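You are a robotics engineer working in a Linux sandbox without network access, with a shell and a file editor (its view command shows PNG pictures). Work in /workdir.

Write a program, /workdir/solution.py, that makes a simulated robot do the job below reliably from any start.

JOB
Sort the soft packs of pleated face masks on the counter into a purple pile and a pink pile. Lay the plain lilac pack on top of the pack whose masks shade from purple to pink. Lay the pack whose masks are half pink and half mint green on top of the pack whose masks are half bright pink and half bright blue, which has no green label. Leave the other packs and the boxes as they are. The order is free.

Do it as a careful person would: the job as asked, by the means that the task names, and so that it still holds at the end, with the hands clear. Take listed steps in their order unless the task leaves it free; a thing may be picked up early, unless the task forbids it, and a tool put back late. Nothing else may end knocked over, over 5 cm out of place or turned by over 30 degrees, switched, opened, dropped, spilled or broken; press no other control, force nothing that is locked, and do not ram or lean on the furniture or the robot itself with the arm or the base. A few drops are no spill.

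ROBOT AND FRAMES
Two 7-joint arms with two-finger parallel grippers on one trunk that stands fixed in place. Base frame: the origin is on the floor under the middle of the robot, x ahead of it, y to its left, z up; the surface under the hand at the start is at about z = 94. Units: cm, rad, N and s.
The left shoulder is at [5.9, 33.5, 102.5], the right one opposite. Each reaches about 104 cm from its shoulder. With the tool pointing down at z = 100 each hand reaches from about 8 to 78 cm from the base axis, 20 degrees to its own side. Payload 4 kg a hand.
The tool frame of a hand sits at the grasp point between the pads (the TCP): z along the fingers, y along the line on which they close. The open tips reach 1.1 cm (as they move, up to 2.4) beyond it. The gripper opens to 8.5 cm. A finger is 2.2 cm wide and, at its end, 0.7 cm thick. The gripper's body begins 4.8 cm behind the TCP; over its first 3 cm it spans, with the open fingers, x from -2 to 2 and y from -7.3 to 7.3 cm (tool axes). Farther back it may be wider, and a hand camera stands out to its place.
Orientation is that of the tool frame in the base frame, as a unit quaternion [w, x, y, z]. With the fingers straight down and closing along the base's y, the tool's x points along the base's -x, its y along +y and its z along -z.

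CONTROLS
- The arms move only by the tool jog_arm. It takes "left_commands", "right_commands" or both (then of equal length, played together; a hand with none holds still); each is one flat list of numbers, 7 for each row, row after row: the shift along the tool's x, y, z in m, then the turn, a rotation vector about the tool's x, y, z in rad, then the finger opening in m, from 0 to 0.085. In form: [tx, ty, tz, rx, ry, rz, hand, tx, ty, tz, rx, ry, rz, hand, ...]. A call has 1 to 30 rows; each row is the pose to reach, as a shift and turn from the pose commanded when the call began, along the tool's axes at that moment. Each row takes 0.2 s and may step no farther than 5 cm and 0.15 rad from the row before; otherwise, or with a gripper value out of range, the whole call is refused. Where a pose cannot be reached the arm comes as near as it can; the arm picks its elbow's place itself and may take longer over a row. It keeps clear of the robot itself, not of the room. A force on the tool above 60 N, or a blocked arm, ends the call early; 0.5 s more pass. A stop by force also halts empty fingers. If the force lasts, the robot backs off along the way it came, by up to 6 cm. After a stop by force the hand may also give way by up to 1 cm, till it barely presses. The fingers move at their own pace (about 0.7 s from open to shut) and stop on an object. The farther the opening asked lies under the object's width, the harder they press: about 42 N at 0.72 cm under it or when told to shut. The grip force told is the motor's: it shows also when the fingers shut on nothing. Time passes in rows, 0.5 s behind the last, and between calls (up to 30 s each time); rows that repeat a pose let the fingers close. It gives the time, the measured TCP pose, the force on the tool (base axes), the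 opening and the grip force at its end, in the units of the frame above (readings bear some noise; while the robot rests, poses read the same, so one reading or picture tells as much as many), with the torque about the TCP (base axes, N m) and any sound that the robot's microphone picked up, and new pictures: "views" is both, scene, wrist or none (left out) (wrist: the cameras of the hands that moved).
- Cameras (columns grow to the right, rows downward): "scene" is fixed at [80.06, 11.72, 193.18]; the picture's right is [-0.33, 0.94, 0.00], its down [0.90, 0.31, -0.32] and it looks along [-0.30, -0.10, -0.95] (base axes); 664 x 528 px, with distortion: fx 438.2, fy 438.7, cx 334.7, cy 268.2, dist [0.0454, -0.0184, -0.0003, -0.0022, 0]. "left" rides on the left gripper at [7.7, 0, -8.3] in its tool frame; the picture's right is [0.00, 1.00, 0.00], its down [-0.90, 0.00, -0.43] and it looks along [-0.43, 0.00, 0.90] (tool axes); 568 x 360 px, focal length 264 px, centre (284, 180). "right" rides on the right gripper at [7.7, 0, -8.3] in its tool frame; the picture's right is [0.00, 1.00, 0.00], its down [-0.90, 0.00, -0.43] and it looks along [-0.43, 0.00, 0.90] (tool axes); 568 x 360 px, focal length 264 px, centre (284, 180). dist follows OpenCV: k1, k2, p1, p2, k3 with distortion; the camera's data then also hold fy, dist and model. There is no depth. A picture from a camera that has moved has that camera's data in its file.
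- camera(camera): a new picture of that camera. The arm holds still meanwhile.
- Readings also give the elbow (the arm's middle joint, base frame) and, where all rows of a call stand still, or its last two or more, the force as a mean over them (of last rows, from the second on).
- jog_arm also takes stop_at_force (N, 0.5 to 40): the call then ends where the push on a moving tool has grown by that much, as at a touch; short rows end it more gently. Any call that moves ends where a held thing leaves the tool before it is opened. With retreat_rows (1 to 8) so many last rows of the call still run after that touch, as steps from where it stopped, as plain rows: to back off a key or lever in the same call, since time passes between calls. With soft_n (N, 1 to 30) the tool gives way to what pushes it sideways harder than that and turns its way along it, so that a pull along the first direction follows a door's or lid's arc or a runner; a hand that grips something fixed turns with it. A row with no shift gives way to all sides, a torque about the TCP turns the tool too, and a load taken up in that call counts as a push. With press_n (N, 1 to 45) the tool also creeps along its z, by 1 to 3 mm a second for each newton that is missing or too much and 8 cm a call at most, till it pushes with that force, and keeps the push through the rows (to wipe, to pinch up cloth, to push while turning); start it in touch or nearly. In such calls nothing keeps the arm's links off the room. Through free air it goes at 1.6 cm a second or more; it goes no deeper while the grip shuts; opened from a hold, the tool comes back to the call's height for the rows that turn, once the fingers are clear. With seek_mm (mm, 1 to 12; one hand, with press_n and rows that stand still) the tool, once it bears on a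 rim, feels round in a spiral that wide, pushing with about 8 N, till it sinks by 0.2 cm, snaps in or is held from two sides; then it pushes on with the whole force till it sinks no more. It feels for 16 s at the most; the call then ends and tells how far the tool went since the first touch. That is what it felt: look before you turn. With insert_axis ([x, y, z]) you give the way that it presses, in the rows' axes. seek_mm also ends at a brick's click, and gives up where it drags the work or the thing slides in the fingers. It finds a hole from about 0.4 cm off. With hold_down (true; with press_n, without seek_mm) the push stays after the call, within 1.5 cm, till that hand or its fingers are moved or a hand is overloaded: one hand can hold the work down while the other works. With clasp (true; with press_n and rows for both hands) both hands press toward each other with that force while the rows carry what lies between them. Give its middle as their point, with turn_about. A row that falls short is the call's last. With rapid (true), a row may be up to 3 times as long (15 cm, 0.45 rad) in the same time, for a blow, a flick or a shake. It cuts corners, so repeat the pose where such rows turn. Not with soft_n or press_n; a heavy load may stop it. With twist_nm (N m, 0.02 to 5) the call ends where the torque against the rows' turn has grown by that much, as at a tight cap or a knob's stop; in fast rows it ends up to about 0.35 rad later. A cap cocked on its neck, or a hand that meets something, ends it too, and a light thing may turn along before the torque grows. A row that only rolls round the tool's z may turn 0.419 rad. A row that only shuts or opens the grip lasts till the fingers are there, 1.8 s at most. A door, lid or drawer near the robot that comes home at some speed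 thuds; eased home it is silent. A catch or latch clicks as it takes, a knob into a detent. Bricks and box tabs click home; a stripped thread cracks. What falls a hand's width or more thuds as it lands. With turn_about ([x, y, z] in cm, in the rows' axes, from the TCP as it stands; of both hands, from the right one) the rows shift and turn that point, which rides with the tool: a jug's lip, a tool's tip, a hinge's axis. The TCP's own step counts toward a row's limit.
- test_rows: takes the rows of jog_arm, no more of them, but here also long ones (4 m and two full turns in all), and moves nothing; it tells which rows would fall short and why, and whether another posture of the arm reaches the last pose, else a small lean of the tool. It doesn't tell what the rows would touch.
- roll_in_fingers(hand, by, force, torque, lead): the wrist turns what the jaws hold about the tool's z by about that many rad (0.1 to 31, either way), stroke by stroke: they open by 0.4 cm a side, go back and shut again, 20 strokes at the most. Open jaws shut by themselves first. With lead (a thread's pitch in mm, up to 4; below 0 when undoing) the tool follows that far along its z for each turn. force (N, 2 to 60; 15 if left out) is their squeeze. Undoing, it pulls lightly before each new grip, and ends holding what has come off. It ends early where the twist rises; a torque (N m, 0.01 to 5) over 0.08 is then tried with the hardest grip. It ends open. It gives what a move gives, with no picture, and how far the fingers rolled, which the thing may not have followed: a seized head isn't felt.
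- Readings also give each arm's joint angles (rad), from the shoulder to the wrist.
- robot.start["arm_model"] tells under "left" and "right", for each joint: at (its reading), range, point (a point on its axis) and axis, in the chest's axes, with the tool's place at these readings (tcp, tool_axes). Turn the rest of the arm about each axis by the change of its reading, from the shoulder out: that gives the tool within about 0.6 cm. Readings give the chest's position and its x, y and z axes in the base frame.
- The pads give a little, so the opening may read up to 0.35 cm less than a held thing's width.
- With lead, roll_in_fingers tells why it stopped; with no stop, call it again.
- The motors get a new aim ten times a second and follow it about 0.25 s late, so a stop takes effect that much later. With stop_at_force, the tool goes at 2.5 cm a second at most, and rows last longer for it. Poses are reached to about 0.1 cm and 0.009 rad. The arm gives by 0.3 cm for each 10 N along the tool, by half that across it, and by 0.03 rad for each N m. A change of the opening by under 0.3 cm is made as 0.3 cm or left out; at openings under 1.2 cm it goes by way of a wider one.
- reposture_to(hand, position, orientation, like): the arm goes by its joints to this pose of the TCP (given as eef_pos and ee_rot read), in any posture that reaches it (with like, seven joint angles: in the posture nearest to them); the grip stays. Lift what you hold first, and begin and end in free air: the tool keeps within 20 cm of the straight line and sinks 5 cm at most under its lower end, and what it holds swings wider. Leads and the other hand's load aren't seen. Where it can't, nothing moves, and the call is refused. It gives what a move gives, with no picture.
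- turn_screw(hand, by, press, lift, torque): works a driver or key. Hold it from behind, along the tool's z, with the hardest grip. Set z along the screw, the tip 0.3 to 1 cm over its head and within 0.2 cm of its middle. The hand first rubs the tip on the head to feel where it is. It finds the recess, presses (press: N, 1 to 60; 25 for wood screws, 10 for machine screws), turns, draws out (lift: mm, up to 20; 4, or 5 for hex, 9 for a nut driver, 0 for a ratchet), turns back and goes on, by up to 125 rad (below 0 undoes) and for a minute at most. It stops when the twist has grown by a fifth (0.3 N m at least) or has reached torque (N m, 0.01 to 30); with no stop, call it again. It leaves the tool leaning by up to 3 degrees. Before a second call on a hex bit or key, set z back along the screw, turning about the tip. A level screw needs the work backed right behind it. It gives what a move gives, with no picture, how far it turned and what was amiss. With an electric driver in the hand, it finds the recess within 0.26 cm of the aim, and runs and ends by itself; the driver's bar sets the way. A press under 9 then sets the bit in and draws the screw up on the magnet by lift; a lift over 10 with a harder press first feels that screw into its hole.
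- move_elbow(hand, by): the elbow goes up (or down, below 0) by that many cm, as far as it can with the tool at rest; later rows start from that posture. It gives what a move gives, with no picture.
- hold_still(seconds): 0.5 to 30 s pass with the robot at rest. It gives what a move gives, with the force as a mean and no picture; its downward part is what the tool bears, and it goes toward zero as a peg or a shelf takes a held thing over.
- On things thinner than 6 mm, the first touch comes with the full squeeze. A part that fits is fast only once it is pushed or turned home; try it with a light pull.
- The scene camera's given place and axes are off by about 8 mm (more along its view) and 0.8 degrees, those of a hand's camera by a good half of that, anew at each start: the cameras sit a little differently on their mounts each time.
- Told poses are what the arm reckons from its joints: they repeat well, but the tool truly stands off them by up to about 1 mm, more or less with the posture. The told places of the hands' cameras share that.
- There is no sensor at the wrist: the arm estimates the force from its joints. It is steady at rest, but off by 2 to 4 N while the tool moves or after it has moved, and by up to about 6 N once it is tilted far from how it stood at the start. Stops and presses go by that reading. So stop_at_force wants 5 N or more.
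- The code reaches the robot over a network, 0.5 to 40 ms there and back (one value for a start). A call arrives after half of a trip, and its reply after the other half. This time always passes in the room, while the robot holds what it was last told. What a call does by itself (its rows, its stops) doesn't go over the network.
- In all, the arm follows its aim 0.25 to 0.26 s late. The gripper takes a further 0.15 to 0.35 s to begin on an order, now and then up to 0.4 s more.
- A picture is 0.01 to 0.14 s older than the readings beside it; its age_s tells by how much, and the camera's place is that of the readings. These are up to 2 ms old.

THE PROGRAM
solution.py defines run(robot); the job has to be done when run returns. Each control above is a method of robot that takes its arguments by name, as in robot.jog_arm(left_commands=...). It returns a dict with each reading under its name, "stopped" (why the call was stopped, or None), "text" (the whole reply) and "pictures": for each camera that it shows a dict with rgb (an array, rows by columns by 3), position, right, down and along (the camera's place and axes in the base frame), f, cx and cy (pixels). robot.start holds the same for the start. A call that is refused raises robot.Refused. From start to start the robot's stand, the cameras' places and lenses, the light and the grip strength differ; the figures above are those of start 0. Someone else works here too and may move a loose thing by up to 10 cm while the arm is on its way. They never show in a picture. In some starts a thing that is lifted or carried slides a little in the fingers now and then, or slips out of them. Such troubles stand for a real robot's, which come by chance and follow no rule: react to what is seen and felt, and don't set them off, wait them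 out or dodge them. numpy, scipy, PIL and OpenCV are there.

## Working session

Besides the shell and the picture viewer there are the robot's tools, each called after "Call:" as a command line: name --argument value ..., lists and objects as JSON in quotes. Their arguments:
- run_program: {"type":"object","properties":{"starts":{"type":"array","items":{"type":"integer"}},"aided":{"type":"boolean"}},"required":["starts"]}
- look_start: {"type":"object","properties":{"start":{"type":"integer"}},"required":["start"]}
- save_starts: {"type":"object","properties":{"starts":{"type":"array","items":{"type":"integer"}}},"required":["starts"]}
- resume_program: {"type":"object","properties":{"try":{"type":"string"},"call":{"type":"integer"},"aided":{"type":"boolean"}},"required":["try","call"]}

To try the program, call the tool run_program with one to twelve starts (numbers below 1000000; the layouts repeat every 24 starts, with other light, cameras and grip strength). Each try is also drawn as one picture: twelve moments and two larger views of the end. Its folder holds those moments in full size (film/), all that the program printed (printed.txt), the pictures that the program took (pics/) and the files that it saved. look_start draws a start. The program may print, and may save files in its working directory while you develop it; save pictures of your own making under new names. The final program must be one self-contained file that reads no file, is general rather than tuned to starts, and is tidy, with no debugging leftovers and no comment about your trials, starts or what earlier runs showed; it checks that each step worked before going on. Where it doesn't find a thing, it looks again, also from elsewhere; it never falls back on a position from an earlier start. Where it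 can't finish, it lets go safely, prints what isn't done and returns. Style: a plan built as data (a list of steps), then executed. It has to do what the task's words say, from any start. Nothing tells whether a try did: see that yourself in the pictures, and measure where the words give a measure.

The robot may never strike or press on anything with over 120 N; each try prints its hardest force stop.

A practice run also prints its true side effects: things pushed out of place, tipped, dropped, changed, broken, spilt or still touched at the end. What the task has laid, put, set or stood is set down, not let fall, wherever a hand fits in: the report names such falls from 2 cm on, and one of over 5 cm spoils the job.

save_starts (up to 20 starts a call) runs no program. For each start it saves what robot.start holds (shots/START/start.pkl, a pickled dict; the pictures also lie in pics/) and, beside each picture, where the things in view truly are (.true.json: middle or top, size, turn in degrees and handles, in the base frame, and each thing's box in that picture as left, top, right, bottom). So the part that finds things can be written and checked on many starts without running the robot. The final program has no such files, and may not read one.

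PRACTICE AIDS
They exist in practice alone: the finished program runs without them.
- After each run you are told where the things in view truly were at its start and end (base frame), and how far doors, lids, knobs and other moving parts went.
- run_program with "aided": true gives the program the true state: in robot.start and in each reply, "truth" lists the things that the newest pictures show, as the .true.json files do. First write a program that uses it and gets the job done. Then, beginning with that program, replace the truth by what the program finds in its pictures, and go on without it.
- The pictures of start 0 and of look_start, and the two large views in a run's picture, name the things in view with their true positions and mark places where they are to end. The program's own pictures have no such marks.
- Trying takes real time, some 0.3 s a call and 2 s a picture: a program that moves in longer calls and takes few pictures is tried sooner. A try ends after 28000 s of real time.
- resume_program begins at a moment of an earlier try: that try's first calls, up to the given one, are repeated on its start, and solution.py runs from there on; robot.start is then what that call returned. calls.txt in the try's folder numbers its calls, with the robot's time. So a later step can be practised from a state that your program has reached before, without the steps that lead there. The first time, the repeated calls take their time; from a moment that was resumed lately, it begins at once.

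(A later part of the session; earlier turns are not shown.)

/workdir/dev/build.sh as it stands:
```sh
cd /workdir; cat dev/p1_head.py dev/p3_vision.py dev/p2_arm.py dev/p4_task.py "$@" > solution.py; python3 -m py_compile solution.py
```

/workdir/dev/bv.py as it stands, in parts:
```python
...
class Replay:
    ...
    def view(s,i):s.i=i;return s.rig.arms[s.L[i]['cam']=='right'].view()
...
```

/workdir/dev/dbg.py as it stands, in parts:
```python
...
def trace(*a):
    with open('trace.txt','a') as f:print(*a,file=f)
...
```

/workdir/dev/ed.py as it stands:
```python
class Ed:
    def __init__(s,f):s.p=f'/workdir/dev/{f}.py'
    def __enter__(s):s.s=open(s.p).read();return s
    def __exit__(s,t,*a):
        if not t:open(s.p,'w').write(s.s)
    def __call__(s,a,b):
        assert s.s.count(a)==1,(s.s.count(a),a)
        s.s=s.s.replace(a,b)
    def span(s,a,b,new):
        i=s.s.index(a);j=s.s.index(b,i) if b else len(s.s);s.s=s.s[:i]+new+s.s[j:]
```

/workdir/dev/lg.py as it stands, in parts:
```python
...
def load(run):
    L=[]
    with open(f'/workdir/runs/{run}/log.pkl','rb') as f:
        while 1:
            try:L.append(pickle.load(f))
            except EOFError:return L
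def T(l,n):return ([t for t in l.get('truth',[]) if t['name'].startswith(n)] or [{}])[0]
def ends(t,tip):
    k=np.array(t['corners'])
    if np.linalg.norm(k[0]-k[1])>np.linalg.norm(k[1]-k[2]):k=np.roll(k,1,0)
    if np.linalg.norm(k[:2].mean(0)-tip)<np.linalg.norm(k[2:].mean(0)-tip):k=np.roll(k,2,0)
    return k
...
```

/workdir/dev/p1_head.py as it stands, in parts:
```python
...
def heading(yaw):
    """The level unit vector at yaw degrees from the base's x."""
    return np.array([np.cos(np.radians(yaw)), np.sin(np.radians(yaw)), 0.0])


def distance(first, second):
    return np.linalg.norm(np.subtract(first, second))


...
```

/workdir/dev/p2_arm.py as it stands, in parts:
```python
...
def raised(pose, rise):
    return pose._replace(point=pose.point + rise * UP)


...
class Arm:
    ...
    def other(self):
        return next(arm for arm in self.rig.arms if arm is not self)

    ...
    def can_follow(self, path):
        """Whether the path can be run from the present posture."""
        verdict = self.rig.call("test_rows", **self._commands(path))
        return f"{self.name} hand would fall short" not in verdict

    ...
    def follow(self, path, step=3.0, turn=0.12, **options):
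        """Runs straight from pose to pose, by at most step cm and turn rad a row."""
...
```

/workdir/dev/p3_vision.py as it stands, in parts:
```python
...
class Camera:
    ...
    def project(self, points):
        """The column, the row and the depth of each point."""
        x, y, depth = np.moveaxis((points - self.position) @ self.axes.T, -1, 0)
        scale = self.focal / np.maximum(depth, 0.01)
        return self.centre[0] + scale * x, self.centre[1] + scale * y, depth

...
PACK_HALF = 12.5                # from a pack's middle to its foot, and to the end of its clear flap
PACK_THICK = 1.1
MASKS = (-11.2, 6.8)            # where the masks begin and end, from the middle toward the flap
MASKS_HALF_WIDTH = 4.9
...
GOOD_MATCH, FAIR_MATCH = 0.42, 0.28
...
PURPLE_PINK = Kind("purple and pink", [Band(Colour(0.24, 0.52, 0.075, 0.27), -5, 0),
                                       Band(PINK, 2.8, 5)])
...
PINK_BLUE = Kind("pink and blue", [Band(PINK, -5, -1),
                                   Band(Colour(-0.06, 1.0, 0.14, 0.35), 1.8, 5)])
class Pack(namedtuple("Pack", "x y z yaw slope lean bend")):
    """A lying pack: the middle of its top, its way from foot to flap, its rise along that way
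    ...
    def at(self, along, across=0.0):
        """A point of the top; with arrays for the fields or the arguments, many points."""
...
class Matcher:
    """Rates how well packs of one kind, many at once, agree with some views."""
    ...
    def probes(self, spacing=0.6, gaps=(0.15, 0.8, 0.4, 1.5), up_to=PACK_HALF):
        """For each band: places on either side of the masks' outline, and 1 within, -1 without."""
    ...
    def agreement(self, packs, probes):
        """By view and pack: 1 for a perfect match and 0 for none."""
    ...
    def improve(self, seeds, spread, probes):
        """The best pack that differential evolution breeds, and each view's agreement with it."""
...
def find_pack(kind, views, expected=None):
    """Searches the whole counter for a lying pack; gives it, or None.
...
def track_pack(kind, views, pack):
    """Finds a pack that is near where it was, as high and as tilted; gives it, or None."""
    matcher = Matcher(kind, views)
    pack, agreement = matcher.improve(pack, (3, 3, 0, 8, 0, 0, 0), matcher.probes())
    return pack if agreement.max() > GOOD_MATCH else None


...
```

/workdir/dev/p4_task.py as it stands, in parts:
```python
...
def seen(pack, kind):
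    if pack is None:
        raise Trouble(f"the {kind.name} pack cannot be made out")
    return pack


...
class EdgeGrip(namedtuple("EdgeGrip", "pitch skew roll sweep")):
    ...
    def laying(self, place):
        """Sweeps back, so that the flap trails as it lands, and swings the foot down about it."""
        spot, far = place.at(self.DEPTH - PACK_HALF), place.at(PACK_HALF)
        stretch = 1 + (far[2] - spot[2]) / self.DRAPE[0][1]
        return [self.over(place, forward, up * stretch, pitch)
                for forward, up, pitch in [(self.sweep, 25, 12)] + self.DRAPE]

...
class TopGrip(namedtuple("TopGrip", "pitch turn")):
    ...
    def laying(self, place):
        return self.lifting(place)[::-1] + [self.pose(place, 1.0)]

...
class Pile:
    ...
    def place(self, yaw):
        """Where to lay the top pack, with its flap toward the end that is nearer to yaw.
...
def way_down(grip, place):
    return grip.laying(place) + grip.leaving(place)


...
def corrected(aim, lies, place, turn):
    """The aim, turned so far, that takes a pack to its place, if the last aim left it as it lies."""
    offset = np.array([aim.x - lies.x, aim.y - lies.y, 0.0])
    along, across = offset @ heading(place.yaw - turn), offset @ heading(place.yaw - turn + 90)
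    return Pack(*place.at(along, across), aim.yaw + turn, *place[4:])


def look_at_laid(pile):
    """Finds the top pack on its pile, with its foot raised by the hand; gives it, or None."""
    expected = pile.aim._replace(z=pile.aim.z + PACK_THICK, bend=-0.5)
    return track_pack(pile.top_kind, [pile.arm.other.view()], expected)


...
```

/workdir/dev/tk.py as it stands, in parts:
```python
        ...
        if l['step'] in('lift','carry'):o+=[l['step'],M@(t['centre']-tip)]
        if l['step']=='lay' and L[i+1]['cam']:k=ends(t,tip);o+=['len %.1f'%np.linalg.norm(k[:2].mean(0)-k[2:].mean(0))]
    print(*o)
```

```bash
cd /workdir/dev; cat dbg.py; echo ------; cat sc.py; echo -----; cat bv.py; echo ----; cat bt.py; echo; echo ----; cat pm.py; echo ---; cat ly.py; ls ../ ; ls ../tries 2>/dev/null | tail -30
```

```text
np.set_printoptions(precision=1,suppress=True,linewidth=170)
import pickle,time
LOG=[];STEP=[''];LAST={}
_call=Rig.call
_init=Rig.__init__
def _dbg_init(self,robot):
    pickle.dump(dict(robot.start),open('start.pkl','wb'));_init(self,robot)
Rig.__init__=_dbg_init
def trace(*a):
    with open('trace.txt','a') as f:print(*a,file=f)
def _dbg_call(self,control,**a):
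    try:r=_call(self,control,**a)
    except Trouble as t:trace('   REFUSED',str(t)[:200]);raise
    L=self.readings
    LOG.append({k:v for k,v in L.items() if k not in('pictures','arm_model')}|{'control':control,'step':STEP[0],'pic':L['pictures'][a['camera']] if control=='camera' else None,'cam':a.get('camera')})
    with open('log.pkl','ab') as f:pickle.dump(LOG[-1],f)
    if control=='camera':return r
    if control=='test_rows':trace('   test',len(LOG),r['text'][:250].replace('\n',' | '));return r
    h=a.get('hand') or ('left' if 'left_commands' in a else 'right')
    extra=[l for l in L['text'].split('\n') if l and not l.startswith(('time','left_','right_','chest')) and 'joints allow' not in l]
    trace(len(LOG),STEP[0],control[:4],L['time'],h,np.array(L[h+'_eef_pos']),'op',L[h+'_opening'],'F',L[h+'_wrist_force'],*extra,L['stopped'] or '')
    if (extra or L['stopped']) and 'as much as was asked' not in L['text']:print('!!',len(LOG),L['time'],[e[:130] for e in extra])
    return r
Rig.call=_dbg_call
def T(rig,n):
    return ([t for t in rig.readings.get('truth',[]) if t['name'].startswith(n)] or [{}])[0]
def _wrap(f):
    def g(*a):
        if not(f.__name__=='survey' and STEP[0]=='inspect' and DEPTH[0]):STEP[0]=f.__name__
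        DEPTH[0]+=1
        try:f(*a)
        finally:
            DEPTH[0]-=1
            if f.__name__=='lay' and DEPTH[0]:STEP[0]='let_go'
        if f.__name__=='choose_grip':trace('GRIP',a[1].arm.name,type(a[1].grip).__name__,np.array(a[1].grip))
    g.__name__=f.__name__;return g
DEPTH=[0]
for _n in 'survey choose_grip take lift carry lay let_go inspect free_hand'.split():globals()[_n]=_wrap(globals()[_n])
_imp=Matcher.improve
def _dbg_imp(self,*a):
    p,g=_imp(self,*a);trace('   fit',len(LOG),self.kind.name,np.array(p[:4]),np.array2string(np.r_[p[4:],9,g],precision=2),'foot',np.array2string(p.at(-12.5),precision=2));return p,g
Matcher.improve=_dbg_imp
------
SCEN={39.83:dict(top=(7,-7)),41.41:dict(bottom=(-7,7)),41.43:dict(lift=('lil','pin')),37.43:dict(mid=('lil',)),32.64:dict(mid=('pin',)),34.19:dict(end=('lil','pin')),
      34.32:dict(top=(-7,7)),34.16:dict(bottom=(7,7)),40.81:dict(early=('lil',)),34.66:dict(early=('pin',)),40.06:dict(lift=('lil','pin')),40.6:dict(end=('lil',)),33.92:dict(mid=('lil',))}
USED=set()
def once(rig,pile,k):
    v=SCEN.get(rig.robot.start['left_eef_pos'][0],{}).get(k);n=pile.top_kind.name[:3]
    if v is None or (k,n) in USED or (isinstance(v[0],str) and n not in v):return None
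    USED.add((k,n));print('SCEN',k,n);return v
def slip(arm):
    o=arm.opening;arm.jog([arm.pose._replace(opening=3)]*6);arm.jog([arm.pose._replace(opening=o)]*4)
_cg,_lf,_cy=choose_grip,lift,carry
def choose_grip(rig,pile):
    for k in('top','bottom'):
        v=once(rig,pile,k)
        if v:p=getattr(pile,k);setattr(pile,k,p._replace(x=p.x+v[0],y=p.y+v[1]))
    _cg(rig,pile)
def lift(rig,pile):
    if once(rig,pile,'lift'):pile.arm.follow(pile.grip.lifting(pile.top)[:3],step=1.5);slip(pile.arm);rig.readings['stopped']='left the tool';raise Trouble('slipped')
    _lf(rig,pile)
def carry(rig,pile):
    for k,f in(('early',.1),('mid',.45),('end',.95)):
        if once(rig,pile,k):P=between(pile.arm.pose,pile.grip.laying(pile.aim)[0],2.5,.07);pile.arm.jog(P[:max(1,int(f*len(P)))]);slip(pile.arm)
    _cy(rig,pile)
-----
import sys,pickle,glob,os;sys.path.insert(0,'/workdir/dev')
for f in('p1_head','p3_vision','p2_arm','p4_task'):exec(open(f'/workdir/dev/{f}.py').read())
import lg
np.set_printoptions(precision=2,suppress=True,linewidth=200)
OFF=[(0,0),(-5,-5),(5,-5),(0,-5)]
class Replay:
    class Refused(Exception):pass
    def __init__(s,run):s.start=pickle.load(open(f'/workdir/runs/{run}/start.pkl','rb'));s.L=lg.load(run);s.rig=Rig(s);s.n=int(run.split('start')[1])
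    def camera(s,camera):l=s.L[s.i];return {**l,'pictures':{camera:l['pic']}}
    def view(s,i):s.i=i;return s.rig.arms[s.L[i]['cam']=='right'].view()
def runs(*a):return [os.path.basename(r) for x in a for r in sorted(glob.glob('/workdir/runs/'+x+'*'))]
def job(run):
    R=Replay(run);I=[i for i,l in enumerate(R.L) if l['cam']][:2];V=[R.view(i) for i in I];o=[]
    for kind in(PURPLE_PINK,PINK_BLUE):
        m=Matcher(kind,V);p=find_pack(kind,V);P=[p]
        P.append(m.improve(p._replace(bend=0,slope=0),(1,1,1,6,.08,.08,0),m.probes())[0])
        P.append(m.improve(P[-1],(.4,.4,.4,2,.03,.03,0),m.probes())[0])
        o.append([[q.x-OFF[R.n%4][0],q.y-OFF[R.n%4][1],q.z,q.yaw%360,q.slope,q.lean,q._replace(bend=0).at(-12.5)[2],q.at(9.6)[2]] for q in P])
    return o
if __name__=='__main__':
    from multiprocessing import Pool
    rs=list({r.split('_')[1]:r for r in runs('039','041','051','052','054','056','058')}.values());A=np.array(Pool().map(job,rs));print(len(rs))
    for k in(0,1):
        for v in range(3):print(k,v,A[:,k,v].mean(0),A[:,k,v].std(0),A[:,k,v,-2:].min(0),A[:,k,v,-2:].max(0))
----
import sys;sys.path.insert(0,'/workdir/dev')
from lg import *
L=load(sys.argv[1]);h=sys.argv[2];last=None
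for i,l in enumerate(L):
    o=[(t['name'][:10],t['centre'],t.get('yaw',t.get('turn','soft' if 'corners' in t else ''))) for n in (('lilac','purple') if h=='left' else('pink and g','pink and b')) for t in [T(l,n)] if t]
    if o!=last and l['control']!='test_rows':print(i+1,l['step'],l['control'][:3],l['time'],np.array(l[h+'_eef_pos']),l[h+'_opening'],*o)
    last=o

----
import sys;sys.path.insert(0,'/workdir/dev')
from lg import *;from mont import mont;import cv2
L=load(sys.argv[1]);I=[int(a)-1 for a in sys.argv[2:]] or [i for i,l in enumerate(L) if l['pic']]
ims=[np.ascontiguousarray((255*(L[i]['pic']['rgb'][...,::-1]/255)**.7).astype('uint8')) for i in I]
for i,m in zip(I,ims):cv2.putText(m,f"{i+1} {L[i]['step']} {L[i]['cam']}",(3,14),0,.5,(0,255,255))
mont(ims,3,1)
---
"""true error of each lay, and the pivot in the fingers"""
import sys;sys.path.insert(0,'/workdir/dev')
from lg import *
import glob,os
def wrap(d,p=360):return (d+p/2)%p-p/2
runs=[os.path.basename(r) for a in sys.argv[1:] for r in sorted(glob.glob('/workdir/runs/'+a+'*'))]
for h,n,b,byaw in(('left','lilac','purple',113),('right','pink and g','pink and b',191)):
  for run in runs:
    L=load(run);o=[run,h[0]];B=None
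    g=[x for x in open(f'/workdir/runs/{run}/trace.txt') if x.startswith('GRIP '+h)];o.append(''.join(x[x.index('['):].strip() for x in g))
    def st(l):
        p=np.array(l[h+'_eef_pos']);A=Rotation.from_quat(np.roll(l[h+'_ee_rot'],-1)).as_matrix();tip=p+2.4*A[:,2];t=T(l,n)
        if 'corners' not in t:return None
        k=ends(t,tip);f=k[2:].mean(0);e=k[2]-k[3];d=k[:2].mean(0)-f;c=k.mean(0)
        return (tip-f)@A[:,2],np.degrees(np.arctan((e@A[:,2])/(e@A[:,0]))),wrap(np.degrees(np.arctan2(d[1],d[0]))-byaw,180),np.array(t['centre']),np.linalg.norm(tip-f)
    for i,l in enumerate(L):
        if T(l,b):B=np.array(T(l,b)['centre'])
        if l['control'] in('camera','test_rows') or i==0 or np.abs(np.array(l[h+'_eef_pos'])-L[i-1][h+'_eef_pos']).max()<.1:continue
        s=st(l)
        if s is None or B is None:continue
        u=np.array([np.cos(np.radians(byaw+180)),np.sin(np.radians(byaw+180))]);e=(s[3]-B)[:2];e='%.1f %.1f %.0f'%(e@u,u[0]*e[1]-u[1]*e[0],s[2])
        if l['step']=='lift':o+=['| d %.1f p %.0f'%s[:2]]
        if l['step']=='lay' and L[i+1]['cam']:o+=['| lay d %.1f p %.0f'%s[:2],'e',e]
        if l['step']=='let_go' and (i==len(L)-1 or L[i+1]['step']!='let_go'):o+=['| END',e]
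        if l['step']=='let_go' and l['stopped']:o+=['TOUCH']
    print(*o)
__pycache__
dev
pics
runs
shots
solution.py
start0
```

```bash
cd /workdir/dev; ls /workdir/runs/*/start.pkl | sed 's/.*runs.//;s/.start.pkl//' | tr '\n' ' '; sed -i "s/runs('039','041','051'/runs('051'/" bv.py; sed -i "s/for r in sorted(glob.glob('\/workdir\/runs\/'+x+'\*'))\]/for r in sorted(glob.glob('\/workdir\/runs\/'+x+'*')) if os.path.exists(r+'\/start.pkl')]/" bv.py; time python3 bv.py; nproc; cat lg.py
```

```text
041_start51 041_start53 041_start54 041_start56 041_start57 041_start58 041_start59 041_start60 042_start54 043_start54 044_start54 045_start58 046_start54 047_start58 048_start58 049_start58 050_start54 051_start54 051_start58 051_start61 051_start62 051_start63 051_start64 051_start65 051_start66 052_start61 052_start64 052_start65 052_start68 052_start69 052_start70 053_start70 054_start55 054_start57 054_start58 054_start59 054_start61 054_start62 054_start66 054_start70 055_start70 056_start55 056_start57 056_start58 056_start59 056_start61 056_start62 056_start72 056_start73 057_start58 058_start55 058_start57 058_start59 058_start62 058_start72 058_start73 16
0 0 [ 71.54  -5.01  96.72 112.86   0.05  -0.19  96.05  97.23] [0.25 0.23 0.39 0.83 0.04 0.01 0.77 0.36] [94.26 96.51] [97.11 97.95]
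0 1 [ 71.52  -4.99  96.78 113.07   0.04  -0.19  96.32  97.13] [0.26 0.23 0.38 1.1  0.04 0.02 0.76 0.36] [94.46 96.34] [97.21 97.86]
0 2 [ 71.52  -4.99  96.78 113.07   0.04  -0.19  96.33  97.13] [0.26 0.23 0.37 1.1  0.04 0.02 0.75 0.36] [94.46 96.34] [97.21 97.86]
1 0 [ 78.2   21.21  96.22 191.03  -0.09   0.04  97.29  95.4 ] [0.25 0.27 0.31 0.29 0.01 0.01 0.35 0.32] [96.86 94.69] [98.19 96.17]
1 1 [ 78.28  21.22  96.23 191.15  -0.1    0.03  97.47  95.28] [0.24 0.27 0.31 0.28 0.01 0.01 0.33 0.31] [96.89 94.58] [98.3  96.09]
1 2 [ 78.28  21.22  96.23 191.15  -0.1    0.03  97.47  95.28] [0.24 0.27 0.31 0.28 0.01 0.01 0.33 0.31] [96.89 94.58] [98.3  96.09]
2
import pickle,sys,numpy as np
from scipy.spatial.transform import Rotation
np.set_printoptions(precision=1,suppress=True,linewidth=200)
def load(run):
    L=[]
    with open(f'/workdir/runs/{run}/log.pkl','rb') as f:
        while 1:
            try:L.append(pickle.load(f))
            except EOFError:return L
def T(l,n):return ([t for t in l.get('truth',[]) if t['name'].startswith(n)] or [{}])[0]
def ends(t,tip):
    k=np.array(t['corners'])
    if np.linalg.norm(k[0]-k[1])>np.linalg.norm(k[1]-k[2]):k=np.roll(k,1,0)
    if np.linalg.norm(k[:2].mean(0)-tip)<np.linalg.norm(k[2:].mean(0)-tip):k=np.roll(k,2,0)
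    return k
if __name__=='__main__':
    L=load(sys.argv[1]);h=sys.argv[2];n={'left':'lilac','right':'pink and g'}[h] if len(sys.argv)<4 else sys.argv[3];last=None
    for i,l in enumerate(L):
        p=np.array(l[h+'_eef_pos'])
        if l['control']=='camera' or (last is not None and np.abs(last-p).max()<.02):continue
        last=p;A=Rotation.from_quat(np.roll(l[h+'_ee_rot'],-1)).as_matrix();tip=p+2.4*A[:,2];t=T(l,n)
        u=A[:,2]*[1,1,0];u/=np.linalg.norm(u)+1e-9;M=np.array([u,np.cross([0,0,1],u),[0,0,1]])
        o=[i+1,l['step'][:6],round(l['time']),tip,l[h+'_opening']]
        if t:o+=['c',M@(t['centre']-tip)]
        if 'corners' in t:k=ends(t,tip);o+=['flap',M@(k[:2].mean(0)-tip),'foot',M@(k[2]-tip),M@(k[3]-tip),t['top_z']]
        print(*o)
real	0m18.691s
user	0m33.184s
sys	0m3.238s
```

```bash
cd /workdir/dev; cat tk.py; cat > dz.py <<'E'
"""height of the sweep, hanging length, and how far the lower pack moved"""
import sys;sys.path.insert(0,'/workdir/dev')
from lg import *
import glob,os
runs=[os.path.basename(r) for a in sys.argv[1:] for r in sorted(glob.glob('/workdir/runs/'+a+'*'))]
for h,n,b in(('left','lilac','purple'),('right','pink and g','pink and b')):
  for run in runs:
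    L=load(run);B0=None;o=[run,h[0]]
    g=[x for x in open(f'/workdir/runs/{run}/trace.txt') if x.startswith('GRIP '+h)];o.append(''.join(x[x.index('['):].strip() for x in g))
    for i,l in enumerate(L):
        B=T(l,b)
        if B and B0 is None:B0=np.array(B['centre'])
        p=np.array(l[h+'_eef_pos']);A=Rotation.from_quat(np.roll(l[h+'_ee_rot'],-1)).as_matrix();tip=p+2.4*A[:,2];t=T(l,n)
        if l[h+'_opening']>1.5 or 'corners' not in t:continue
        k=ends(t,tip)
        if l['step']=='carry' and L[i+1]['step']!='carry':o+=['tip z %.1f flap z %.1f %.1f'%(tip[2],k[0,2],k[1,2])]
        if l['step']=='lay' and l['cam'] and B:o+=['| B',np.array(B['centre'])-B0,'len %.1f'%np.linalg.norm(k[:2].mean(0)-k[2:].mean(0))]
    B=[T(l,b) for l in L if T(l,b)]
    if B:o+=['END',np.array(B[-1]['centre'])-B0]
    print(*o)
E
python3 dz.py 054 056 058
```

```text
"""hang at the end of the carry, and length after each lay"""
import sys;sys.path.insert(0,'/workdir/dev')
from lg import *
import glob,os
runs=[os.path.basename(r) for a in sys.argv[1:] for r in sorted(glob.glob('/workdir/runs/'+a+'*'))]
for h,n in(('left','lilac'),('right','pink and g')):
  for run in runs:
    try:L=load(run)
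    except Exception:continue
    o=[run,h[0]]
    for i,l in enumerate(L[:-1]):
        if l['control']!='jog_arm' or i==0 or l[h+'_opening']>1 or np.abs(np.array(l[h+'_eef_pos'])-L[i-1][h+'_eef_pos']).max()<.1:continue
        p=np.array(l[h+'_eef_pos']);A=Rotation.from_quat(np.roll(l[h+'_ee_rot'],-1)).as_matrix();tip=p+2.4*A[:,2];t=T(l,n)
        if 'corners' not in t:continue
        u=A[:,2]*[1,1,0];u/=np.linalg.norm(u)+1e-9;M=np.array([u,np.cross([0,0,1],u),[0,0,1]])
        if l['step'] in('lift','carry'):o+=[l['step'],M@(t['centre']-tip)]
        if l['step']=='lay' and L[i+1]['cam']:k=ends(t,tip);o+=['len %.1f'%np.linalg.norm(k[:2].mean(0)-k[2:].mean(0))]
    print(*o)
054_start55 l [ 42   0 180] tip z 121.4 flap z 100.2 99.8 | B [0. 0. 0.] len 20.9 END [-0.2 -0.1 -0.1]
054_start57 l [ 50   0 180] tip z 121.1 flap z 99.6 100.0 | B [0. 0. 0.] len 20.9 END [ 0.   0.1 -0.9]
054_start58 l [ 42   0 180] tip z 123.1 flap z 99.9 99.9 | B [0. 0. 0.] len 21.3 END [-0.3 -0.1 -0.1]
054_start59 l [ 42   0 180] tip z 121.4 flap z 101.0 100.3 | B [0. 0. 0.] len 21.0 END [-0.7  0.  -0.3]
054_start61 l [ 42   0 180] tip z 123.6 flap z 102.1 102.1 | B [0. 0. 0.] len 21.0 END [-0.1  0.  -0.3]
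054_start62 l [ 42   0 180] tip z 123.0 flap z 102.0 104.5 | B [0. 0. 0.] len 21.0 END [ 0.   0.  -0.2]
054_start66 l [ 42   0 180] tip z 122.5 flap z 102.2 101.3 | B [-0.1  0.   0. ] len 24.6 END [-0.3 -0.1 -0.1]
054_start70 l [ 42   0 180] tip z 121.4 flap z 100.2 103.4 | B [0. 0. 0.] len 20.9 END [-0.2 -0.1 -0.1]
056_start55 l [ 50.   0. 180.  22.] tip z 120.4 flap z 100.4 99.4 | B [-0.2  0.   0. ] len 24.4 END [-0.4 -0.1 -0.1]
056_start57 l [ 50.   0. 180.  22.] tip z 120.0 flap z 98.7 102.1 | B [-0.1  0.   0. ] len 24.8 END [-0.2  0.3 -0.9]
056_start58 l [ 42.   0. 180.  22.] tip z 122.0 flap z 99.0 98.9 | B [0. 0. 0.] len 24.9 END [-0.2 -0.1 -0.1]
056_start59 l [ 42.   0. 180.  22.] tip z 120.5 flap z 100.0 99.2 | B [0. 0. 0.] len 24.9 END [-0.2  0.  -0.3]
056_start61 l [ 50.   0. 180.  22.] tip z 122.3 flap z 110.1 99.5 | B [-0.1  0.   0. ] len 25.0 | B [-0.4  0.  -0.1] len 24.9 END [-0.5  0.  -0.6]
056_start62 l [ 42.   0. 180.  22.] tip z 121.9 flap z 101.0 101.0 | B [-0.1  0.   0. ] len 24.8 END [-0.2  0.1 -0.3]
056_start72 l [50.  0.  0. 22.] tip z 120.7 flap z 99.8 99.9 | B [0. 0. 0.] len 24.9 END [-0.3 -0.1 -0.1]
056_start73 l [ 50.   0. 180.  22.] tip z 120.4 flap z 99.6 99.5 | B [0. 0. 0.] len 24.8 END [-0.3 -0.1 -0.1]
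058_start55 l [ 42.   0. 180.  22.] tip z 118.9 flap z 97.5 97.4 | B [-3.7  0.  -0.5] len 24.9 END [-4.9 -0.4 -0.8]
058_start57 l [ 50.   0. 180.  22.] tip z 120.2 flap z 99.6 98.6 | B [-0.4  0.1 -0.1] len 24.8 | B [-2.3 -0.7 -0.3] len 24.9 END [-2.8 -0.9 -0.7]
058_start59 l [ 42.   0. 180.  22.][ 50.   0. 180.  22.] tip z 120.2 flap z 111.3 108.0 | B [-0.1  0.   0. ] len 25.0 END [-0.2  0.  -0.2]
058_start62 l [ 42.   0. 180.  22.][45 20][65  0] tip z 121.6 flap z 98.4 96.7 tip z 119.6 flap z 94.4 94.9 END [-1.9 -2.3 -1.1]
058_start72 l [ 50.   0. 180.  22.][55  0] tip z 120.6 flap z 94.1 94.1 | B [-0.2 -0.2 -0.1] len 24.8 tip z 119.9 flap z 115.8 115.8 | B [-0.1 -0.2 -0.4] len 24.6 END [ 0.9  0.3 -0.3]
058_start73 l [ 50.   0. 180.  22.][65  0] tip z 120.7 flap z 99.9 99.8 | B [-0.1  0.   0. ] len 24.8 tip z 119.5 flap z 96.0 97.8 | B [-0.4 -0.2 -0.2] len 25.0 END [-0.4 -0.2 -0.2]
054_start55 r [35  0  0] tip z 124.7 flap z 105.5 104.1 | B [-0.1  0.2 -0.1] len 24.3 END [-0.2  0.3 -0.1]
054_start57 r [42  0  0] tip z 123.6 flap z 104.0 103.1 | B [-1.  -0.3 -0.1] len 24.4 END [-1.  -0.3 -0.8]
054_start58 r [35  0  0] tip z 125.0 flap z 106.2 105.6 | B [-0.1  0.2  0. ] len 24.5 | B [ 0.   0.2 -0.1] len 24.4 END [-0.1  0.3 -0.1]
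054_start59 r [35  0  0] tip z 123.9 flap z 104.6 103.7 | B [-0.2  0.3  0. ] len 24.5 END [-0.3  0.1 -0.7]
054_start61 r [35  0  0] tip z 123.9 flap z 107.5 106.3 | B [ 0.   0.  -0.1] len 24.7 | B [-0.2  0.2  0. ] len 24.6 | B [-0.2  0.2 -0.1] len 24.7 END [-0.2  0.2 -0.1]
054_start62 r [35  0  0] tip z 124.1 flap z 105.6 103.8 | B [ 0.   0.  -0.1] len 24.8 END [ 0.   0.  -0.1]
054_start66 r [35  0  0] tip z 124.6 flap z 104.3 104.3 | B [-0.2  0.3  0. ] len 24.5 END [-0.2  0.3 -0.1]
054_start70 r [35  0  0] tip z 124.4 flap z 103.5 103.7 | B [-0.1  0.3 -0.1] len 24.5 END [-0.2  0.3 -0.1]
056_start55 r [35.   0.   0.  14.5] tip z 123.6 flap z 102.4 102.1 | B [-0.2  0.2 -0.1] len 24.6 END [-0.2  0.3 -0.1]
056_start57 r [35.  0.  0. 22.] tip z 122.4 flap z 100.2 100.2 | B [-1.  -0.3 -0.1] len 24.6 END [-1.1 -0.3 -0.8]
056_start58 r [35.   0.   0.  14.5] tip z 123.9 flap z 103.2 103.3 | B [-0.1  0.2  0. ] len 24.3 END [-0.2  0.3 -0.1]
056_start59 r [35.   0.   0.  14.5] tip z 122.5 flap z 102.6 102.4 | B [0.  0.1 0. ] len 24.5 END [-0.1  0.2 -0.1]
056_start61 r [35.  0.  0. 22.] tip z 122.3 flap z 103.0 101.5 | B [-0.6 -0.2 -0.1] len 24.5 END [-0.6 -0.2 -0.1]
056_start62 r [35.   0.   0.  14.5] tip z 123.0 flap z 104.5 104.4 | B [0.  0.1 0. ] len 24.4 END [-0.1  0.2  0. ]
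056_start72 r [50.   0.   0.  14.5] tip z 122.9 flap z 103.2 102.8 | B [-0.1  0.3  0. ] len 24.6 END [-0.2  0.3 -0.1]
056_start73 r [42.  0.  0. 22.] tip z 123.2 flap z 102.2 102.2 | B [-0.2  0.3  0. ] len 24.3 END [-0.2  0.3 -0.1]
058_start55 r [50.   0.   0.  14.5] tip z 123.7 flap z 104.6 103.4 | B [-0.1  0.3  0. ] len 24.5 END [-0.2  0.4 -0.1]
058_start57 r [42.  0.  0. 22.] tip z 122.7 flap z 103.1 102.5 | B [-0.5  0.6  0. ] len 24.7 END [-0.6  0.6 -0.7]
058_start59 r [35.   0.   0.  14.5][35.   0.   0.  14.5] tip z 122.6 flap z 99.3 100.0 | B [0.  0.1 0. ] len 20.7 | B [ 0.   0.1 -0.1] len 20.4 | B [ 0.   0.1 -0.1] len 20.4 END [ 0.   0.1 -0.1]
058_start62 r [35.   0.   0.  14.5] tip z 122.6 flap z 94.8 94.7 | B [-0.6 -0.4 -0.1] len 25.2 END [ 1.4 -0.9 -0.3]
058_start72 r [50.   0.   0.  14.5] tip z 122.8 flap z 103.1 103.6 | B [-0.4  0.5 -0.1] len 24.6 END [-0.7  0.6 -0.1]
058_start73 r [35.  0.  0. 22.] tip z 123.1 flap z 101.8 98.0 | B [-0.2  0.3  0. ] len 22.5 END [-0.4  0.5  0. ]
```

```bash
cd /workdir/dev; cp p4_task.py p4_v58.py; cp p3_vision.py p3_v58.py; cp p2_arm.py p2_v58.py; python3 - <<'E'
from ed import Ed
with Ed('p4_task') as R:
    R("stretch = 1 + (far[2] - spot[2]) / self.DRAPE[0][1]","stretch = 1 + max(0, far[2] - spot[2]) / self.DRAPE[0][1]")
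    R("""        aims = [aim for aim in aims if arm.can_follow(laying[::-1] + way_down(grip, aim))]
        if not aims:
            return
        arm.follow(laying[::-1], step=1.5)
""","""        back_up = laying[:1:-1] + [raised(laying[2], laying[0].point[2] - laying[2].point[2])]
        aims = [aim for aim in aims if arm.can_follow(back_up + way_down(grip, aim))]
        if not aims:
            return
        arm.follow(back_up, step=1.5)
""")
E
cat > hb.py <<'E'
"""tracking the covered lower pack"""
from bv import *
import copy,re
def hiding(view,pack,m=0.5):
    v=copy.copy(view);v.free=view.free.copy()
    al=np.linspace(-PACK_HALF,MASKS[1]+m,8);s=MASKS_HALF_WIDTH+m
    pts=np.vstack([pack.at(al,s),pack.at(al[::-1],-s)])
    c,r,_=view.project(pts);cv2.fillPoly(v.free,[np.round(np.c_[c,r]).astype('int32')],0);return v
def job(run):
    R=Replay(run);out=[];ims=[]
    fits=[]
    for l in open(f'/workdir/runs/{run}/trace.txt'):
        m=re.match(r'\s+fit (\d+) ([a-z ]+) \[(.*?)\] \[(.*?)\]',l)
        if m:fits.append((int(m[1]),m[2],Pack(*map(float,m[3].split()),*list(map(float,m[4].split()))[:3])))
    for i,l in enumerate(R.L):
        if l['step']!='lay' or not l['cam']:continue
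        f=[x for x in fits if x[0]==i+1]
        if not f:continue
        top=f[0][2];bk=PURPLE_PINK if f[0][1]=='lilac' else PINK_BLUE
        j,_,bot=[x for x in fits if x[0]<=i and x[1]==bk.name][-1]
        tb=[(k,np.array(t['centre'])) for k,x in enumerate(R.L[:i+1]) for t in [lg.T(x,bk.name[:10] if bk is PINK_BLUE else 'purple')] if t]
        if not tb:continue
        d=tb[-1][1]-[c for k,c in tb if k<j][-1]
        v=hiding(R.view(i),top);m=Matcher(bk,[v],0);pr=m.probes()
        g0=m.agreement(np.array([bot]),pr)[0,0];p,g=m.improve(bot,(2,2,0,8,0,0,0),pr)
        out.append(f"{run} {i+1} {bk.name[:6]} true {d[:2]} est {np.subtract(p,bot)[[0,1,3]]} g {g0:.2f} {g[0]:.2f}")
    return out
if __name__=='__main__':
    from multiprocessing import Pool
    for o in Pool().map(job,runs(*sys.argv[1:])):print(*o,sep='\n')
E
python3 hb.py 054 056 058; python3 pm.py 058_start55 ; grep -n "lay\|fit" ../runs/058_start55/trace.txt | head -30
```

```text
054_start55 24 purple true [0. 0.] est [-0.06 -0.08  0.15] g 0.37 0.38
054_start55 54 pink a true [0. 0.] est [-0.17  0.37 -0.72] g 0.31 0.40
054_start57 25 purple true [0. 0.] est [-0.43 -0.11  2.62] g 0.38 0.41
054_start57 55 pink a true [-0.3 -0.1] est [-0.56  0.36 -0.8 ] g 0.24 0.38
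054_start58 24 purple true [0. 0.] est [-0.17 -0.01  1.83] g 0.38 0.39
054_start58 54 pink a true [0. 0.] est [-0.23  0.32 -2.11] g 0.45 0.51
054_start58 61 pink a true [0.1 0. ] est [-0.13 -0.6   0.58] g 0.23 0.30
054_start59 25 purple true [0. 0.] est [-0.49 -0.24  2.75] g 0.38 0.39
054_start59 55 pink a true [-0.1  0.1] est [-0.13  0.3   0.85] g 0.30 0.40
054_start61 24 purple true [0. 0.] est [-0.14 -0.16  1.46] g 0.38 0.41
054_start61 54 pink a true [ 0.  -0.1] est [-0.12 -0.4   1.38] g 0.37 0.42
054_start61 61 pink a true [-0.2  0.1] est [-0.07  0.23 -1.26] g 0.47 0.51
054_start61 68 pink a true [-0.2  0.1] est [-0.55  0.6  -1.2 ] g 0.25 0.42
054_start62 24 purple true [0. 0.] est [-0.24  0.04  1.08] g 0.37 0.38
054_start62 54 pink a true [0. 0.] est [-0.33  0.23  2.22] g 0.27 0.29
054_start66 25 purple true [-0.1  0. ] est [-0.34  0.14  0.7 ] g 0.34 0.38
054_start66 55 pink a true [0.  0.1] est [-0.32  0.34 -1.48] g 0.31 0.38
054_start70 23 purple true [0. 0.] est [-0.37 -0.06  1.57] g 0.37 0.39
054_start70 53 pink a true [0.  0.1] est [0.   0.05 1.52] g 0.33 0.34
056_start55 24 purple true [-0.2  0. ] est [-0.23  0.05  1.42] g 0.46 0.48
056_start55 54 pink a true [-0.1  0. ] est [-0.29  0.38 -1.65] g 0.30 0.32
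056_start57 25 purple true [-0.1  0. ] est [-0.11 -0.05 -0.32] g 0.40 0.41
056_start57 56 pink a true [-0.4 -0.1] est [-0.64  0.3  -1.32] g 0.23 0.29
056_start58 24 purple true [0. 0.] est [-0.35  0.09  2.24] g 0.38 0.41
056_start58 54 pink a true [0. 0.] est [-0.18  0.23 -1.64] g 0.32 0.35
056_start59 25 purple true [0. 0.] est [-0.64 -0.18  1.69] g 0.37 0.39
056_start59 55 pink a true [0.  0.1] est [ 0.04  0.23 -1.42] g 0.30 0.32
056_start61 25 purple true [-0.1  0. ] est [-0.07 -0.05  0.72] g 0.53 0.54
056_start61 32 purple true [-0.4  0. ] est [-0.47 -0.02  2.06] g 0.36 0.47
056_start61 63 pink a true [-0.4 -0.2] est [-0.63  0.08 -1.18] g 0.27 0.36
056_start62 25 purple true [-0.1  0. ] est [-0.2   0.17  1.41] g 0.44 0.46
056_start62 55 pink a true [0. 0.] est [-0.05 -0.14  0.72] g 0.34 0.35
056_start72 24 purple true [0. 0.] est [-0.5  -0.15  2.29] g 0.37 0.40
056_start72 54 pink a true [0.  0.1] est [-0.16 -0.2   2.57] g 0.29 0.35
056_start73 24 purple true [0. 0.] est [-0.04  0.09 -0.44] g 0.40 0.41
056_start73 55 pink a true [-0.1  0.1] est [-0.06  0.36 -0.08] g 0.33 0.42
058_start55 24 purple true [-3.7  0. ] est [-3.72  0.   13.78] g -0.04 0.50
058_start55 54 pink a true [0.  0.2] est [-0.25  0.45  0.05] g 0.29 0.42
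058_start57 26 purple true [-0.4  0.1] est [-0.44  0.08  2.09] g 0.44 0.49
058_start57 33 purple true [-2.3 -0.7] est [-2.99 -1.2  -2.62] g 0.00 0.40
058_start57 68 pink a true [-0.1  0.1] est [-0.06  0.41 -2.13] g 0.30 0.32
058_start59 43 purple true [-0.1  0. ] est [-0.29  0.06  0.94] g 0.37 0.40
058_start59 91 pink a true [0.  0.1] est [ 0.64  0.52 -0.39] g 0.24 0.37
058_start59 98 pink a true [0.  0.1] est [ 0.09 -0.17  1.89] g 0.46 0.47
058_start59 105 pink a true [0.  0.1] est [ 0.18 -0.19  4.95] g 0.27 0.30
058_start62 103 pink a true [0.  0.1] est [-0.24  0.1  -0.19] g 0.49 0.50
058_start72 27 purple true [0. 0.] est [-0.19 -0.03  1.05] g 0.78 0.80
058_start72 51 purple true [0.1 0. ] est [-1.16 -0.75  1.9 ] g 0.34 0.44
058_start72 87 pink a true [-0.1  0. ] est [-0.07  0.16  0.73] g 0.33 0.36
058_start73 24 purple true [-0.1  0. ] est [-0.01 -0.03 -0.05] g 0.41 0.41
058_start73 58 pink a true [0. 0.] est [-0.04  0.09 -0.33] g 0.44 0.45
058_start73 82 pink a true [0. 0.] est [-0.07 -0.42  0.26] g 0.29 0.35
4:   fit 5 lilac [ 40.1  16.9 101.8  -0.2] [-0.02 -0.04 -0.02  9.    0.57  0.6 ] foot [ 27.57  16.98 102.23]
5:   fit 5 purple and pink [ 71.9 -10.3  96.2 115.6] [ 0.16 -0.22 -0.13  9.    0.63  0.66] foot [ 77.33 -21.58  94.8 ]
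8:   fit 8 lilac [ 40.1  16.3 102.3   0.1] [-0.02 -0.   -0.11  9.    0.69  0.66] foot [ 27.59  16.27 102.96]
11:   fit 12 lilac [ 39.8  16.5 102.3   1.3] [-0.02 -0.   -0.11  9.    0.74  0.63] foot [ 27.36  16.26 102.96]
13:   fit 14 lilac [ 39.9  17.2 101.2   1.3] [-0.02  0.02 -0.11  9.    0.67  0.68] foot [ 27.43  16.87 101.87]
17:   fit 18 lilac [79.1 18.8 97.2 12.8] [ 0.03 -0.09  0.25  9.    0.33] foot [66.99 16.03 95.7 ]
19:   fit 21 purple and pink [ 71.7  -9.8  96.2 117.7] [ 0.16 -0.22 -0.13  9.    0.    0.73] foot [ 77.49 -20.86  94.8 ]
21:23 lay jog_ 47.1 left [ 67.3   0.8 101.1] op 0.4 F [1.0, 1.6, 2.0] 
22:   fit 24 lilac [ 72.7  -9.8  97.6 -58.8] [-0.16  0.22 -0.5   9.    0.54] foot [ 66.38   0.63 101.59]
26:   fit 28 lilac [ 72.1  -9.5  97.6 -51.1] [-0.16  0.22 -0.5   9.    0.53] foot [ 64.42  -0.08 101.59]
30:   fit 33 lilac [ 73.   -9.5  98.  -61.1] [ 0.09 -0.11 -0.17  9.    0.6   0.43] foot [66.98  1.42 97.61]
31:   fit 35 pink and green [ 40.4 -11.5 100.6   0.9] [-0.01 -0.02 -0.13  9.    0.71  0.59] foot [ 27.88 -11.75 101.26]
32:   fit 35 pink and blue [  78.6   16.    96.5 -168.9] [-0.1   0.04 -0.08  9.    0.78  0.61] foot [90.81 18.35 98.05]
35:   fit 38 pink and green [ 40.2 -11.9 100.3   1.9] [ 0.01 -0.05 -0.11  9.    0.72  0.45] foot [ 27.75 -12.31 100.66]
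38:   fit 42 pink and green [ 40.1 -11.7 100.3   0.7] [ 0.01 -0.05 -0.11  9.    0.57  0.68] foot [ 27.66 -11.86 100.66]
40:   fit 44 pink and green [ 39.9 -10.7 100.8   0.7] [ 0.01 -0.03 -0.11  9.    0.51  0.62] foot [ 27.46 -10.85 101.15]
44:   fit 48 pink and green [ 75.3  20.8  94.6 -60.4] [-0.    0.14  0.19  9.    0.15] foot [69.14 31.58 93.8 ]
46:   fit 51 pink and blue [  78.6   16.    96.5 -169.2] [-0.1   0.04 -0.08  9.    0.82  0.07] foot [90.86 18.38 98.05]
48:53 lay jog_ 95.2 right [67.4 13.7 99.1] op 0.4 F [1.5, 0.1, 0.7] 
49:   fit 54 pink and green [79.7 15.2 97.6  8.9] [ 0.1  -0.04 -0.5   9.    0.68] foot [67.7  13.31 98.5 ]
53:   fit 58 pink and green [79.9 15.2 97.6  8.7] [ 0.1  -0.04 -0.5   9.    0.61] foot [67.86 13.38 98.5 ]
57:   fit 63 pink and green [79.4 15.3 97.5 10.3] [ 0.04 -0.02  0.15  9.    0.66  0.7 ] foot [67.11 13.08 96.4 ]
58:   fit 65 lilac [ 72.6  -9.1  98.  -57.7] [ 0.1  -0.13 -0.19  9.    0.6   0.47] foot [65.94  1.44 97.57]
```

```bash
cd /workdir/dev; python3 - <<'E'
from ed import Ed
with Ed('p1_head') as R:
    R("from collections import namedtuple\n","from collections import namedtuple\nfrom copy import copy\n")
with Ed('p3_vision') as R:
    R("""    def evidence(self, colour):
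""","""    def without(self, outline):
        \"\"\"The same view with all that shows within an outline taken as hidden.\"\"\"
        corners = np.column_stack(self.project(outline)[:2]).round().astype(np.int32)
        view = copy(self)
        view.free = cv2.fillPoly(self.free.copy(), [corners], 0)
        return view

    def evidence(self, colour):
""")
    R("""

class Matcher:""","""
    def outline(self, margin=0.5):
        \"\"\"Points round the part that cannot be seen through.\"\"\"
        along, side = np.linspace(-PACK_HALF, MASKS[1] + margin, 8), MASKS_HALF_WIDTH + margin
        return np.vstack([self.at(along, side), self.at(along[::-1], -side)])


class Matcher:""")
    R("""def fit_foot(kind""","""def track_covered(kind, views, pack, cover):
    \"\"\"Finds a pack beneath another: where it was, unless what peeps out tells otherwise.\"\"\"
    matcher = Matcher(kind, [view.without(cover.outline()) for view in views], worst_band_weight=0)
    probes = matcher.probes()
    moved, agreement = matcher.improve(pack, (5, 5, 0, 8, 0, 0, 0), probes)
    gain = agreement.mean() - matcher.agreement(np.array([pack]), probes).mean()
    return moved if gain > CLEAR_GAIN else pack


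def fit_foot(kind""")
    R("GOOD_MATCH, FAIR_MATCH = 0.42, 0.28","GOOD_MATCH, FAIR_MATCH, CLEAR_GAIN = 0.42, 0.28, 0.2")
with Ed('p4_task') as R:
    R("""        bottom = pile.bottom if covered else find_pack(pile.bottom_kind, views, pile.bottom)
""","""        if covered:
            bottom = track_covered(pile.bottom_kind, views, pile.bottom, top)
        else:
            bottom = find_pack(pile.bottom_kind, views, pile.bottom)
""")
    R("""def look_at_laid(pile):
    \"\"\"Finds the top pack on its pile, with its foot raised by the hand; gives it, or None.\"\"\"
    expected = pile.aim._replace(z=pile.aim.z + PACK_THICK, bend=-0.5)
    return track_pack(pile.top_kind, [pile.arm.other.view()], expected)
""","""def find_laid(pile, views):
    \"\"\"Finds the top pack on its pile, with its foot raised by the hand; gives it, or None.\"\"\"
    expected = pile.aim._replace(z=pile.aim.z + PACK_THICK, bend=-0.5)
    return track_pack(pile.top_kind, views, expected)
""")
    R("""        pile.top = seen(look_at_laid(pile), pile.top_kind)
""","""        views = [arm.other.view()]
        pile.top = seen(find_laid(pile, views), pile.top_kind)
        pile.bottom = track_covered(pile.bottom_kind, views, pile.bottom, pile.top)
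""")
    R("    arm, grip, place = pile.arm, pile.grip, pile.place(pile.aim.yaw)\n","    arm, grip = pile.arm, pile.grip\n")
    R("""        aims = [corrected(""","""        place = pile.place(pile.aim.yaw)
        aims = [corrected(""")
    R("lies = look_at_laid(pile)","lies = find_laid(pile, [pile.arm.other.view()])")
E
cat > hb.py <<'E'
"""tracking the covered lower pack"""
from bv import *
import re
def fitsof(run):
    fits=[]
    for l in open(f'/workdir/runs/{run}/trace.txt'):
        m=re.match(r'\s+fit (\d+) ([a-z ]+) \[(.*?)\] \[(.*?)\]',l)
        if m:fits.append((int(m[1]),m[2],Pack(*map(float,m[3].split()),*list(map(float,m[4].split()))[:3])))
    return fits
def tc(kind,views,pack,cover):
    m=Matcher(kind,[v.without(cover.outline()) for v in views],0);pr=m.probes()
    p,g=m.improve(pack,(5,5,0,8,0,0,0),pr);return p,m.agreement(np.array([pack]),pr).mean(),g.mean()
def job(run):
    R=Replay(run);out=[];fits=fitsof(run)
    for i,l in enumerate(R.L):
        if l['step'] not in('lay','inspect','carry') or not l['cam']:continue
        f=[x for x in fits if x[0]==i+1]
        if not f:continue
        if l['step']=='carry':
            bk=PURPLE_PINK if f[0][1][:2]=='pu' else PINK_BLUE;b=f[0][2];a=np.random.default_rng(i+R.n).uniform(0,360);old=Pack(*(np.array(b[:3])+10*heading(a)),*b[3:])
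            p,g0,g=tc(bk,[R.view(i if bk is PURPLE_PINK else i-1)],old,old._replace(z=old.z+1.1))
            out.append(('far',run,i+1,bk.name[:2],distance(p[:2],b[:2]),g0,g));continue
        top=f[0][2];bk=PURPLE_PINK if f[0][1]=='lilac' else PINK_BLUE
        j,_,bot=[x for x in fits if x[0]<=i and x[1]==bk.name][-1]
        tb=[(k,np.array(t['centre'])) for k,x in enumerate(R.L[:i+1]) for t in [lg.T(x,bk.name[:10] if bk is PINK_BLUE else 'purple')] if t]
        if not tb:continue
        d=tb[-1][1]-[c for k,c in tb if k<j][-1]
        p,g0,g=tc(bk,[R.view(k) for k in ([i] if l['step']=='lay' else [i-1,i])],bot,top)
        out.append((l['step'],run,i+1,bk.name[:2],distance(np.subtract(p,bot)[:2],d[:2]),g0,g,np.linalg.norm(d[:2])))
    return out
if __name__=='__main__':
    from multiprocessing import Pool
    A=sum(Pool().map(job,runs(*sys.argv[1:])),[])
    for s in('lay','inspect','far'):
        B=[a for a in A if a[0]==s];print(s,len(B))
        for a in B:
            if (a[4]>1.2 or a[6]-a[5]>.2 or a[7]>1.5) if s!='far' else (a[4]>1.2 or a[6]-a[5]<.2):print('  ',*a[1:4],np.array(a[4:]))
E
python3 hb.py 052 054 056 058
```

```text
lay 64
   058_start55 24 pu [ 0.02 -0.04  0.5   3.7 ]
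   058_start57 33 pu [0.85 0.   0.4  2.4 ]
   058_start72 51 pu [1.47 0.34 0.44 0.1 ]
inspect 85
   054_start57 64 pi [4.66 0.13 0.23 0.32]
   054_start62 33 pu [1.46 0.22 0.24 0.  ]
   054_start62 63 pi [1.22 0.21 0.25 0.  ]
   054_start62 65 pu [1.61 0.2  0.23 0.  ]
   054_start70 62 pi [5.05 0.22 0.24 0.14]
   056_start57 65 pi [2.68 0.14 0.22 0.51]
   056_start59 64 pi [4.67 0.19 0.24 0.22]
   058_start55 33 pu [ 0.11 -0.07  0.35  4.1 ]
   058_start55 65 pu [ 0.16 -0.01  0.34  4.92]
   058_start57 46 pu [ 0.15 -0.03  0.5   2.5 ]
   058_start57 77 pi [4.22 0.17 0.25 0.22]
   058_start57 79 pu [ 0.33 -0.13  0.47  2.94]
   058_start62 142 pi [6.27 0.04 0.11 3.14]
far 61
   052_start68 22 pu [0.15 0.25 0.44]
   052_start70 20 pu [0.35 0.24 0.42]
   054_start66 22 pu [0.38 0.24 0.42]
   054_start70 20 pu [0.18 0.24 0.43]
   058_start62 24 pu [10.61  0.17  0.29]
   058_start62 27 pu [11.    0.22  0.3 ]
   058_start62 100 pi [0.49 0.24 0.39]
   058_start62 129 pi [10.66  0.12  0.22]
   058_start62 132 pi [10.76  0.17  0.27]
   058_start72 48 pu [11.11  0.16  0.28]
   058_start73 79 pi [8.86 0.11 0.26]
```

```bash
cd /workdir; grep -n "track_covered\|back_up\|stretch" dev/p3_vision.py dev/p4_task.py; sh dev/build.sh dev/dbg.py && tail -3 solution.py
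```

```text
dev/p3_vision.py:200:def track_covered(kind, views, pack, cover):
dev/p4_task.py:68:        stretch = 1 + max(0, far[2] - spot[2]) / self.DRAPE[0][1]
dev/p4_task.py:69:        return [self.over(place, forward, up * stretch, pitch)
dev/p4_task.py:241:            bottom = track_covered(pile.bottom_kind, views, pile.bottom, top)
dev/p4_task.py:340:        pile.bottom = track_covered(pile.bottom_kind, views, pile.bottom, pile.top)
dev/p4_task.py:346:        back_up = laying[:1:-1] + [raised(laying[2], laying[0].point[2] - laying[2].point[2])]
dev/p4_task.py:347:        aims = [aim for aim in aims if arm.can_follow(back_up + way_down(grip, aim))]
dev/p4_task.py:350:        arm.follow(back_up, step=1.5)
def _dbg_imp(self,*a):
    p,g=_imp(self,*a);trace('   fit',len(LOG),self.kind.name,np.array(p[:4]),np.array2string(np.r_[p[4:],9,g],precision=2),'foot',np.array2string(p.at(-12.5),precision=2));return p,g
Matcher.improve=_dbg_imp
```

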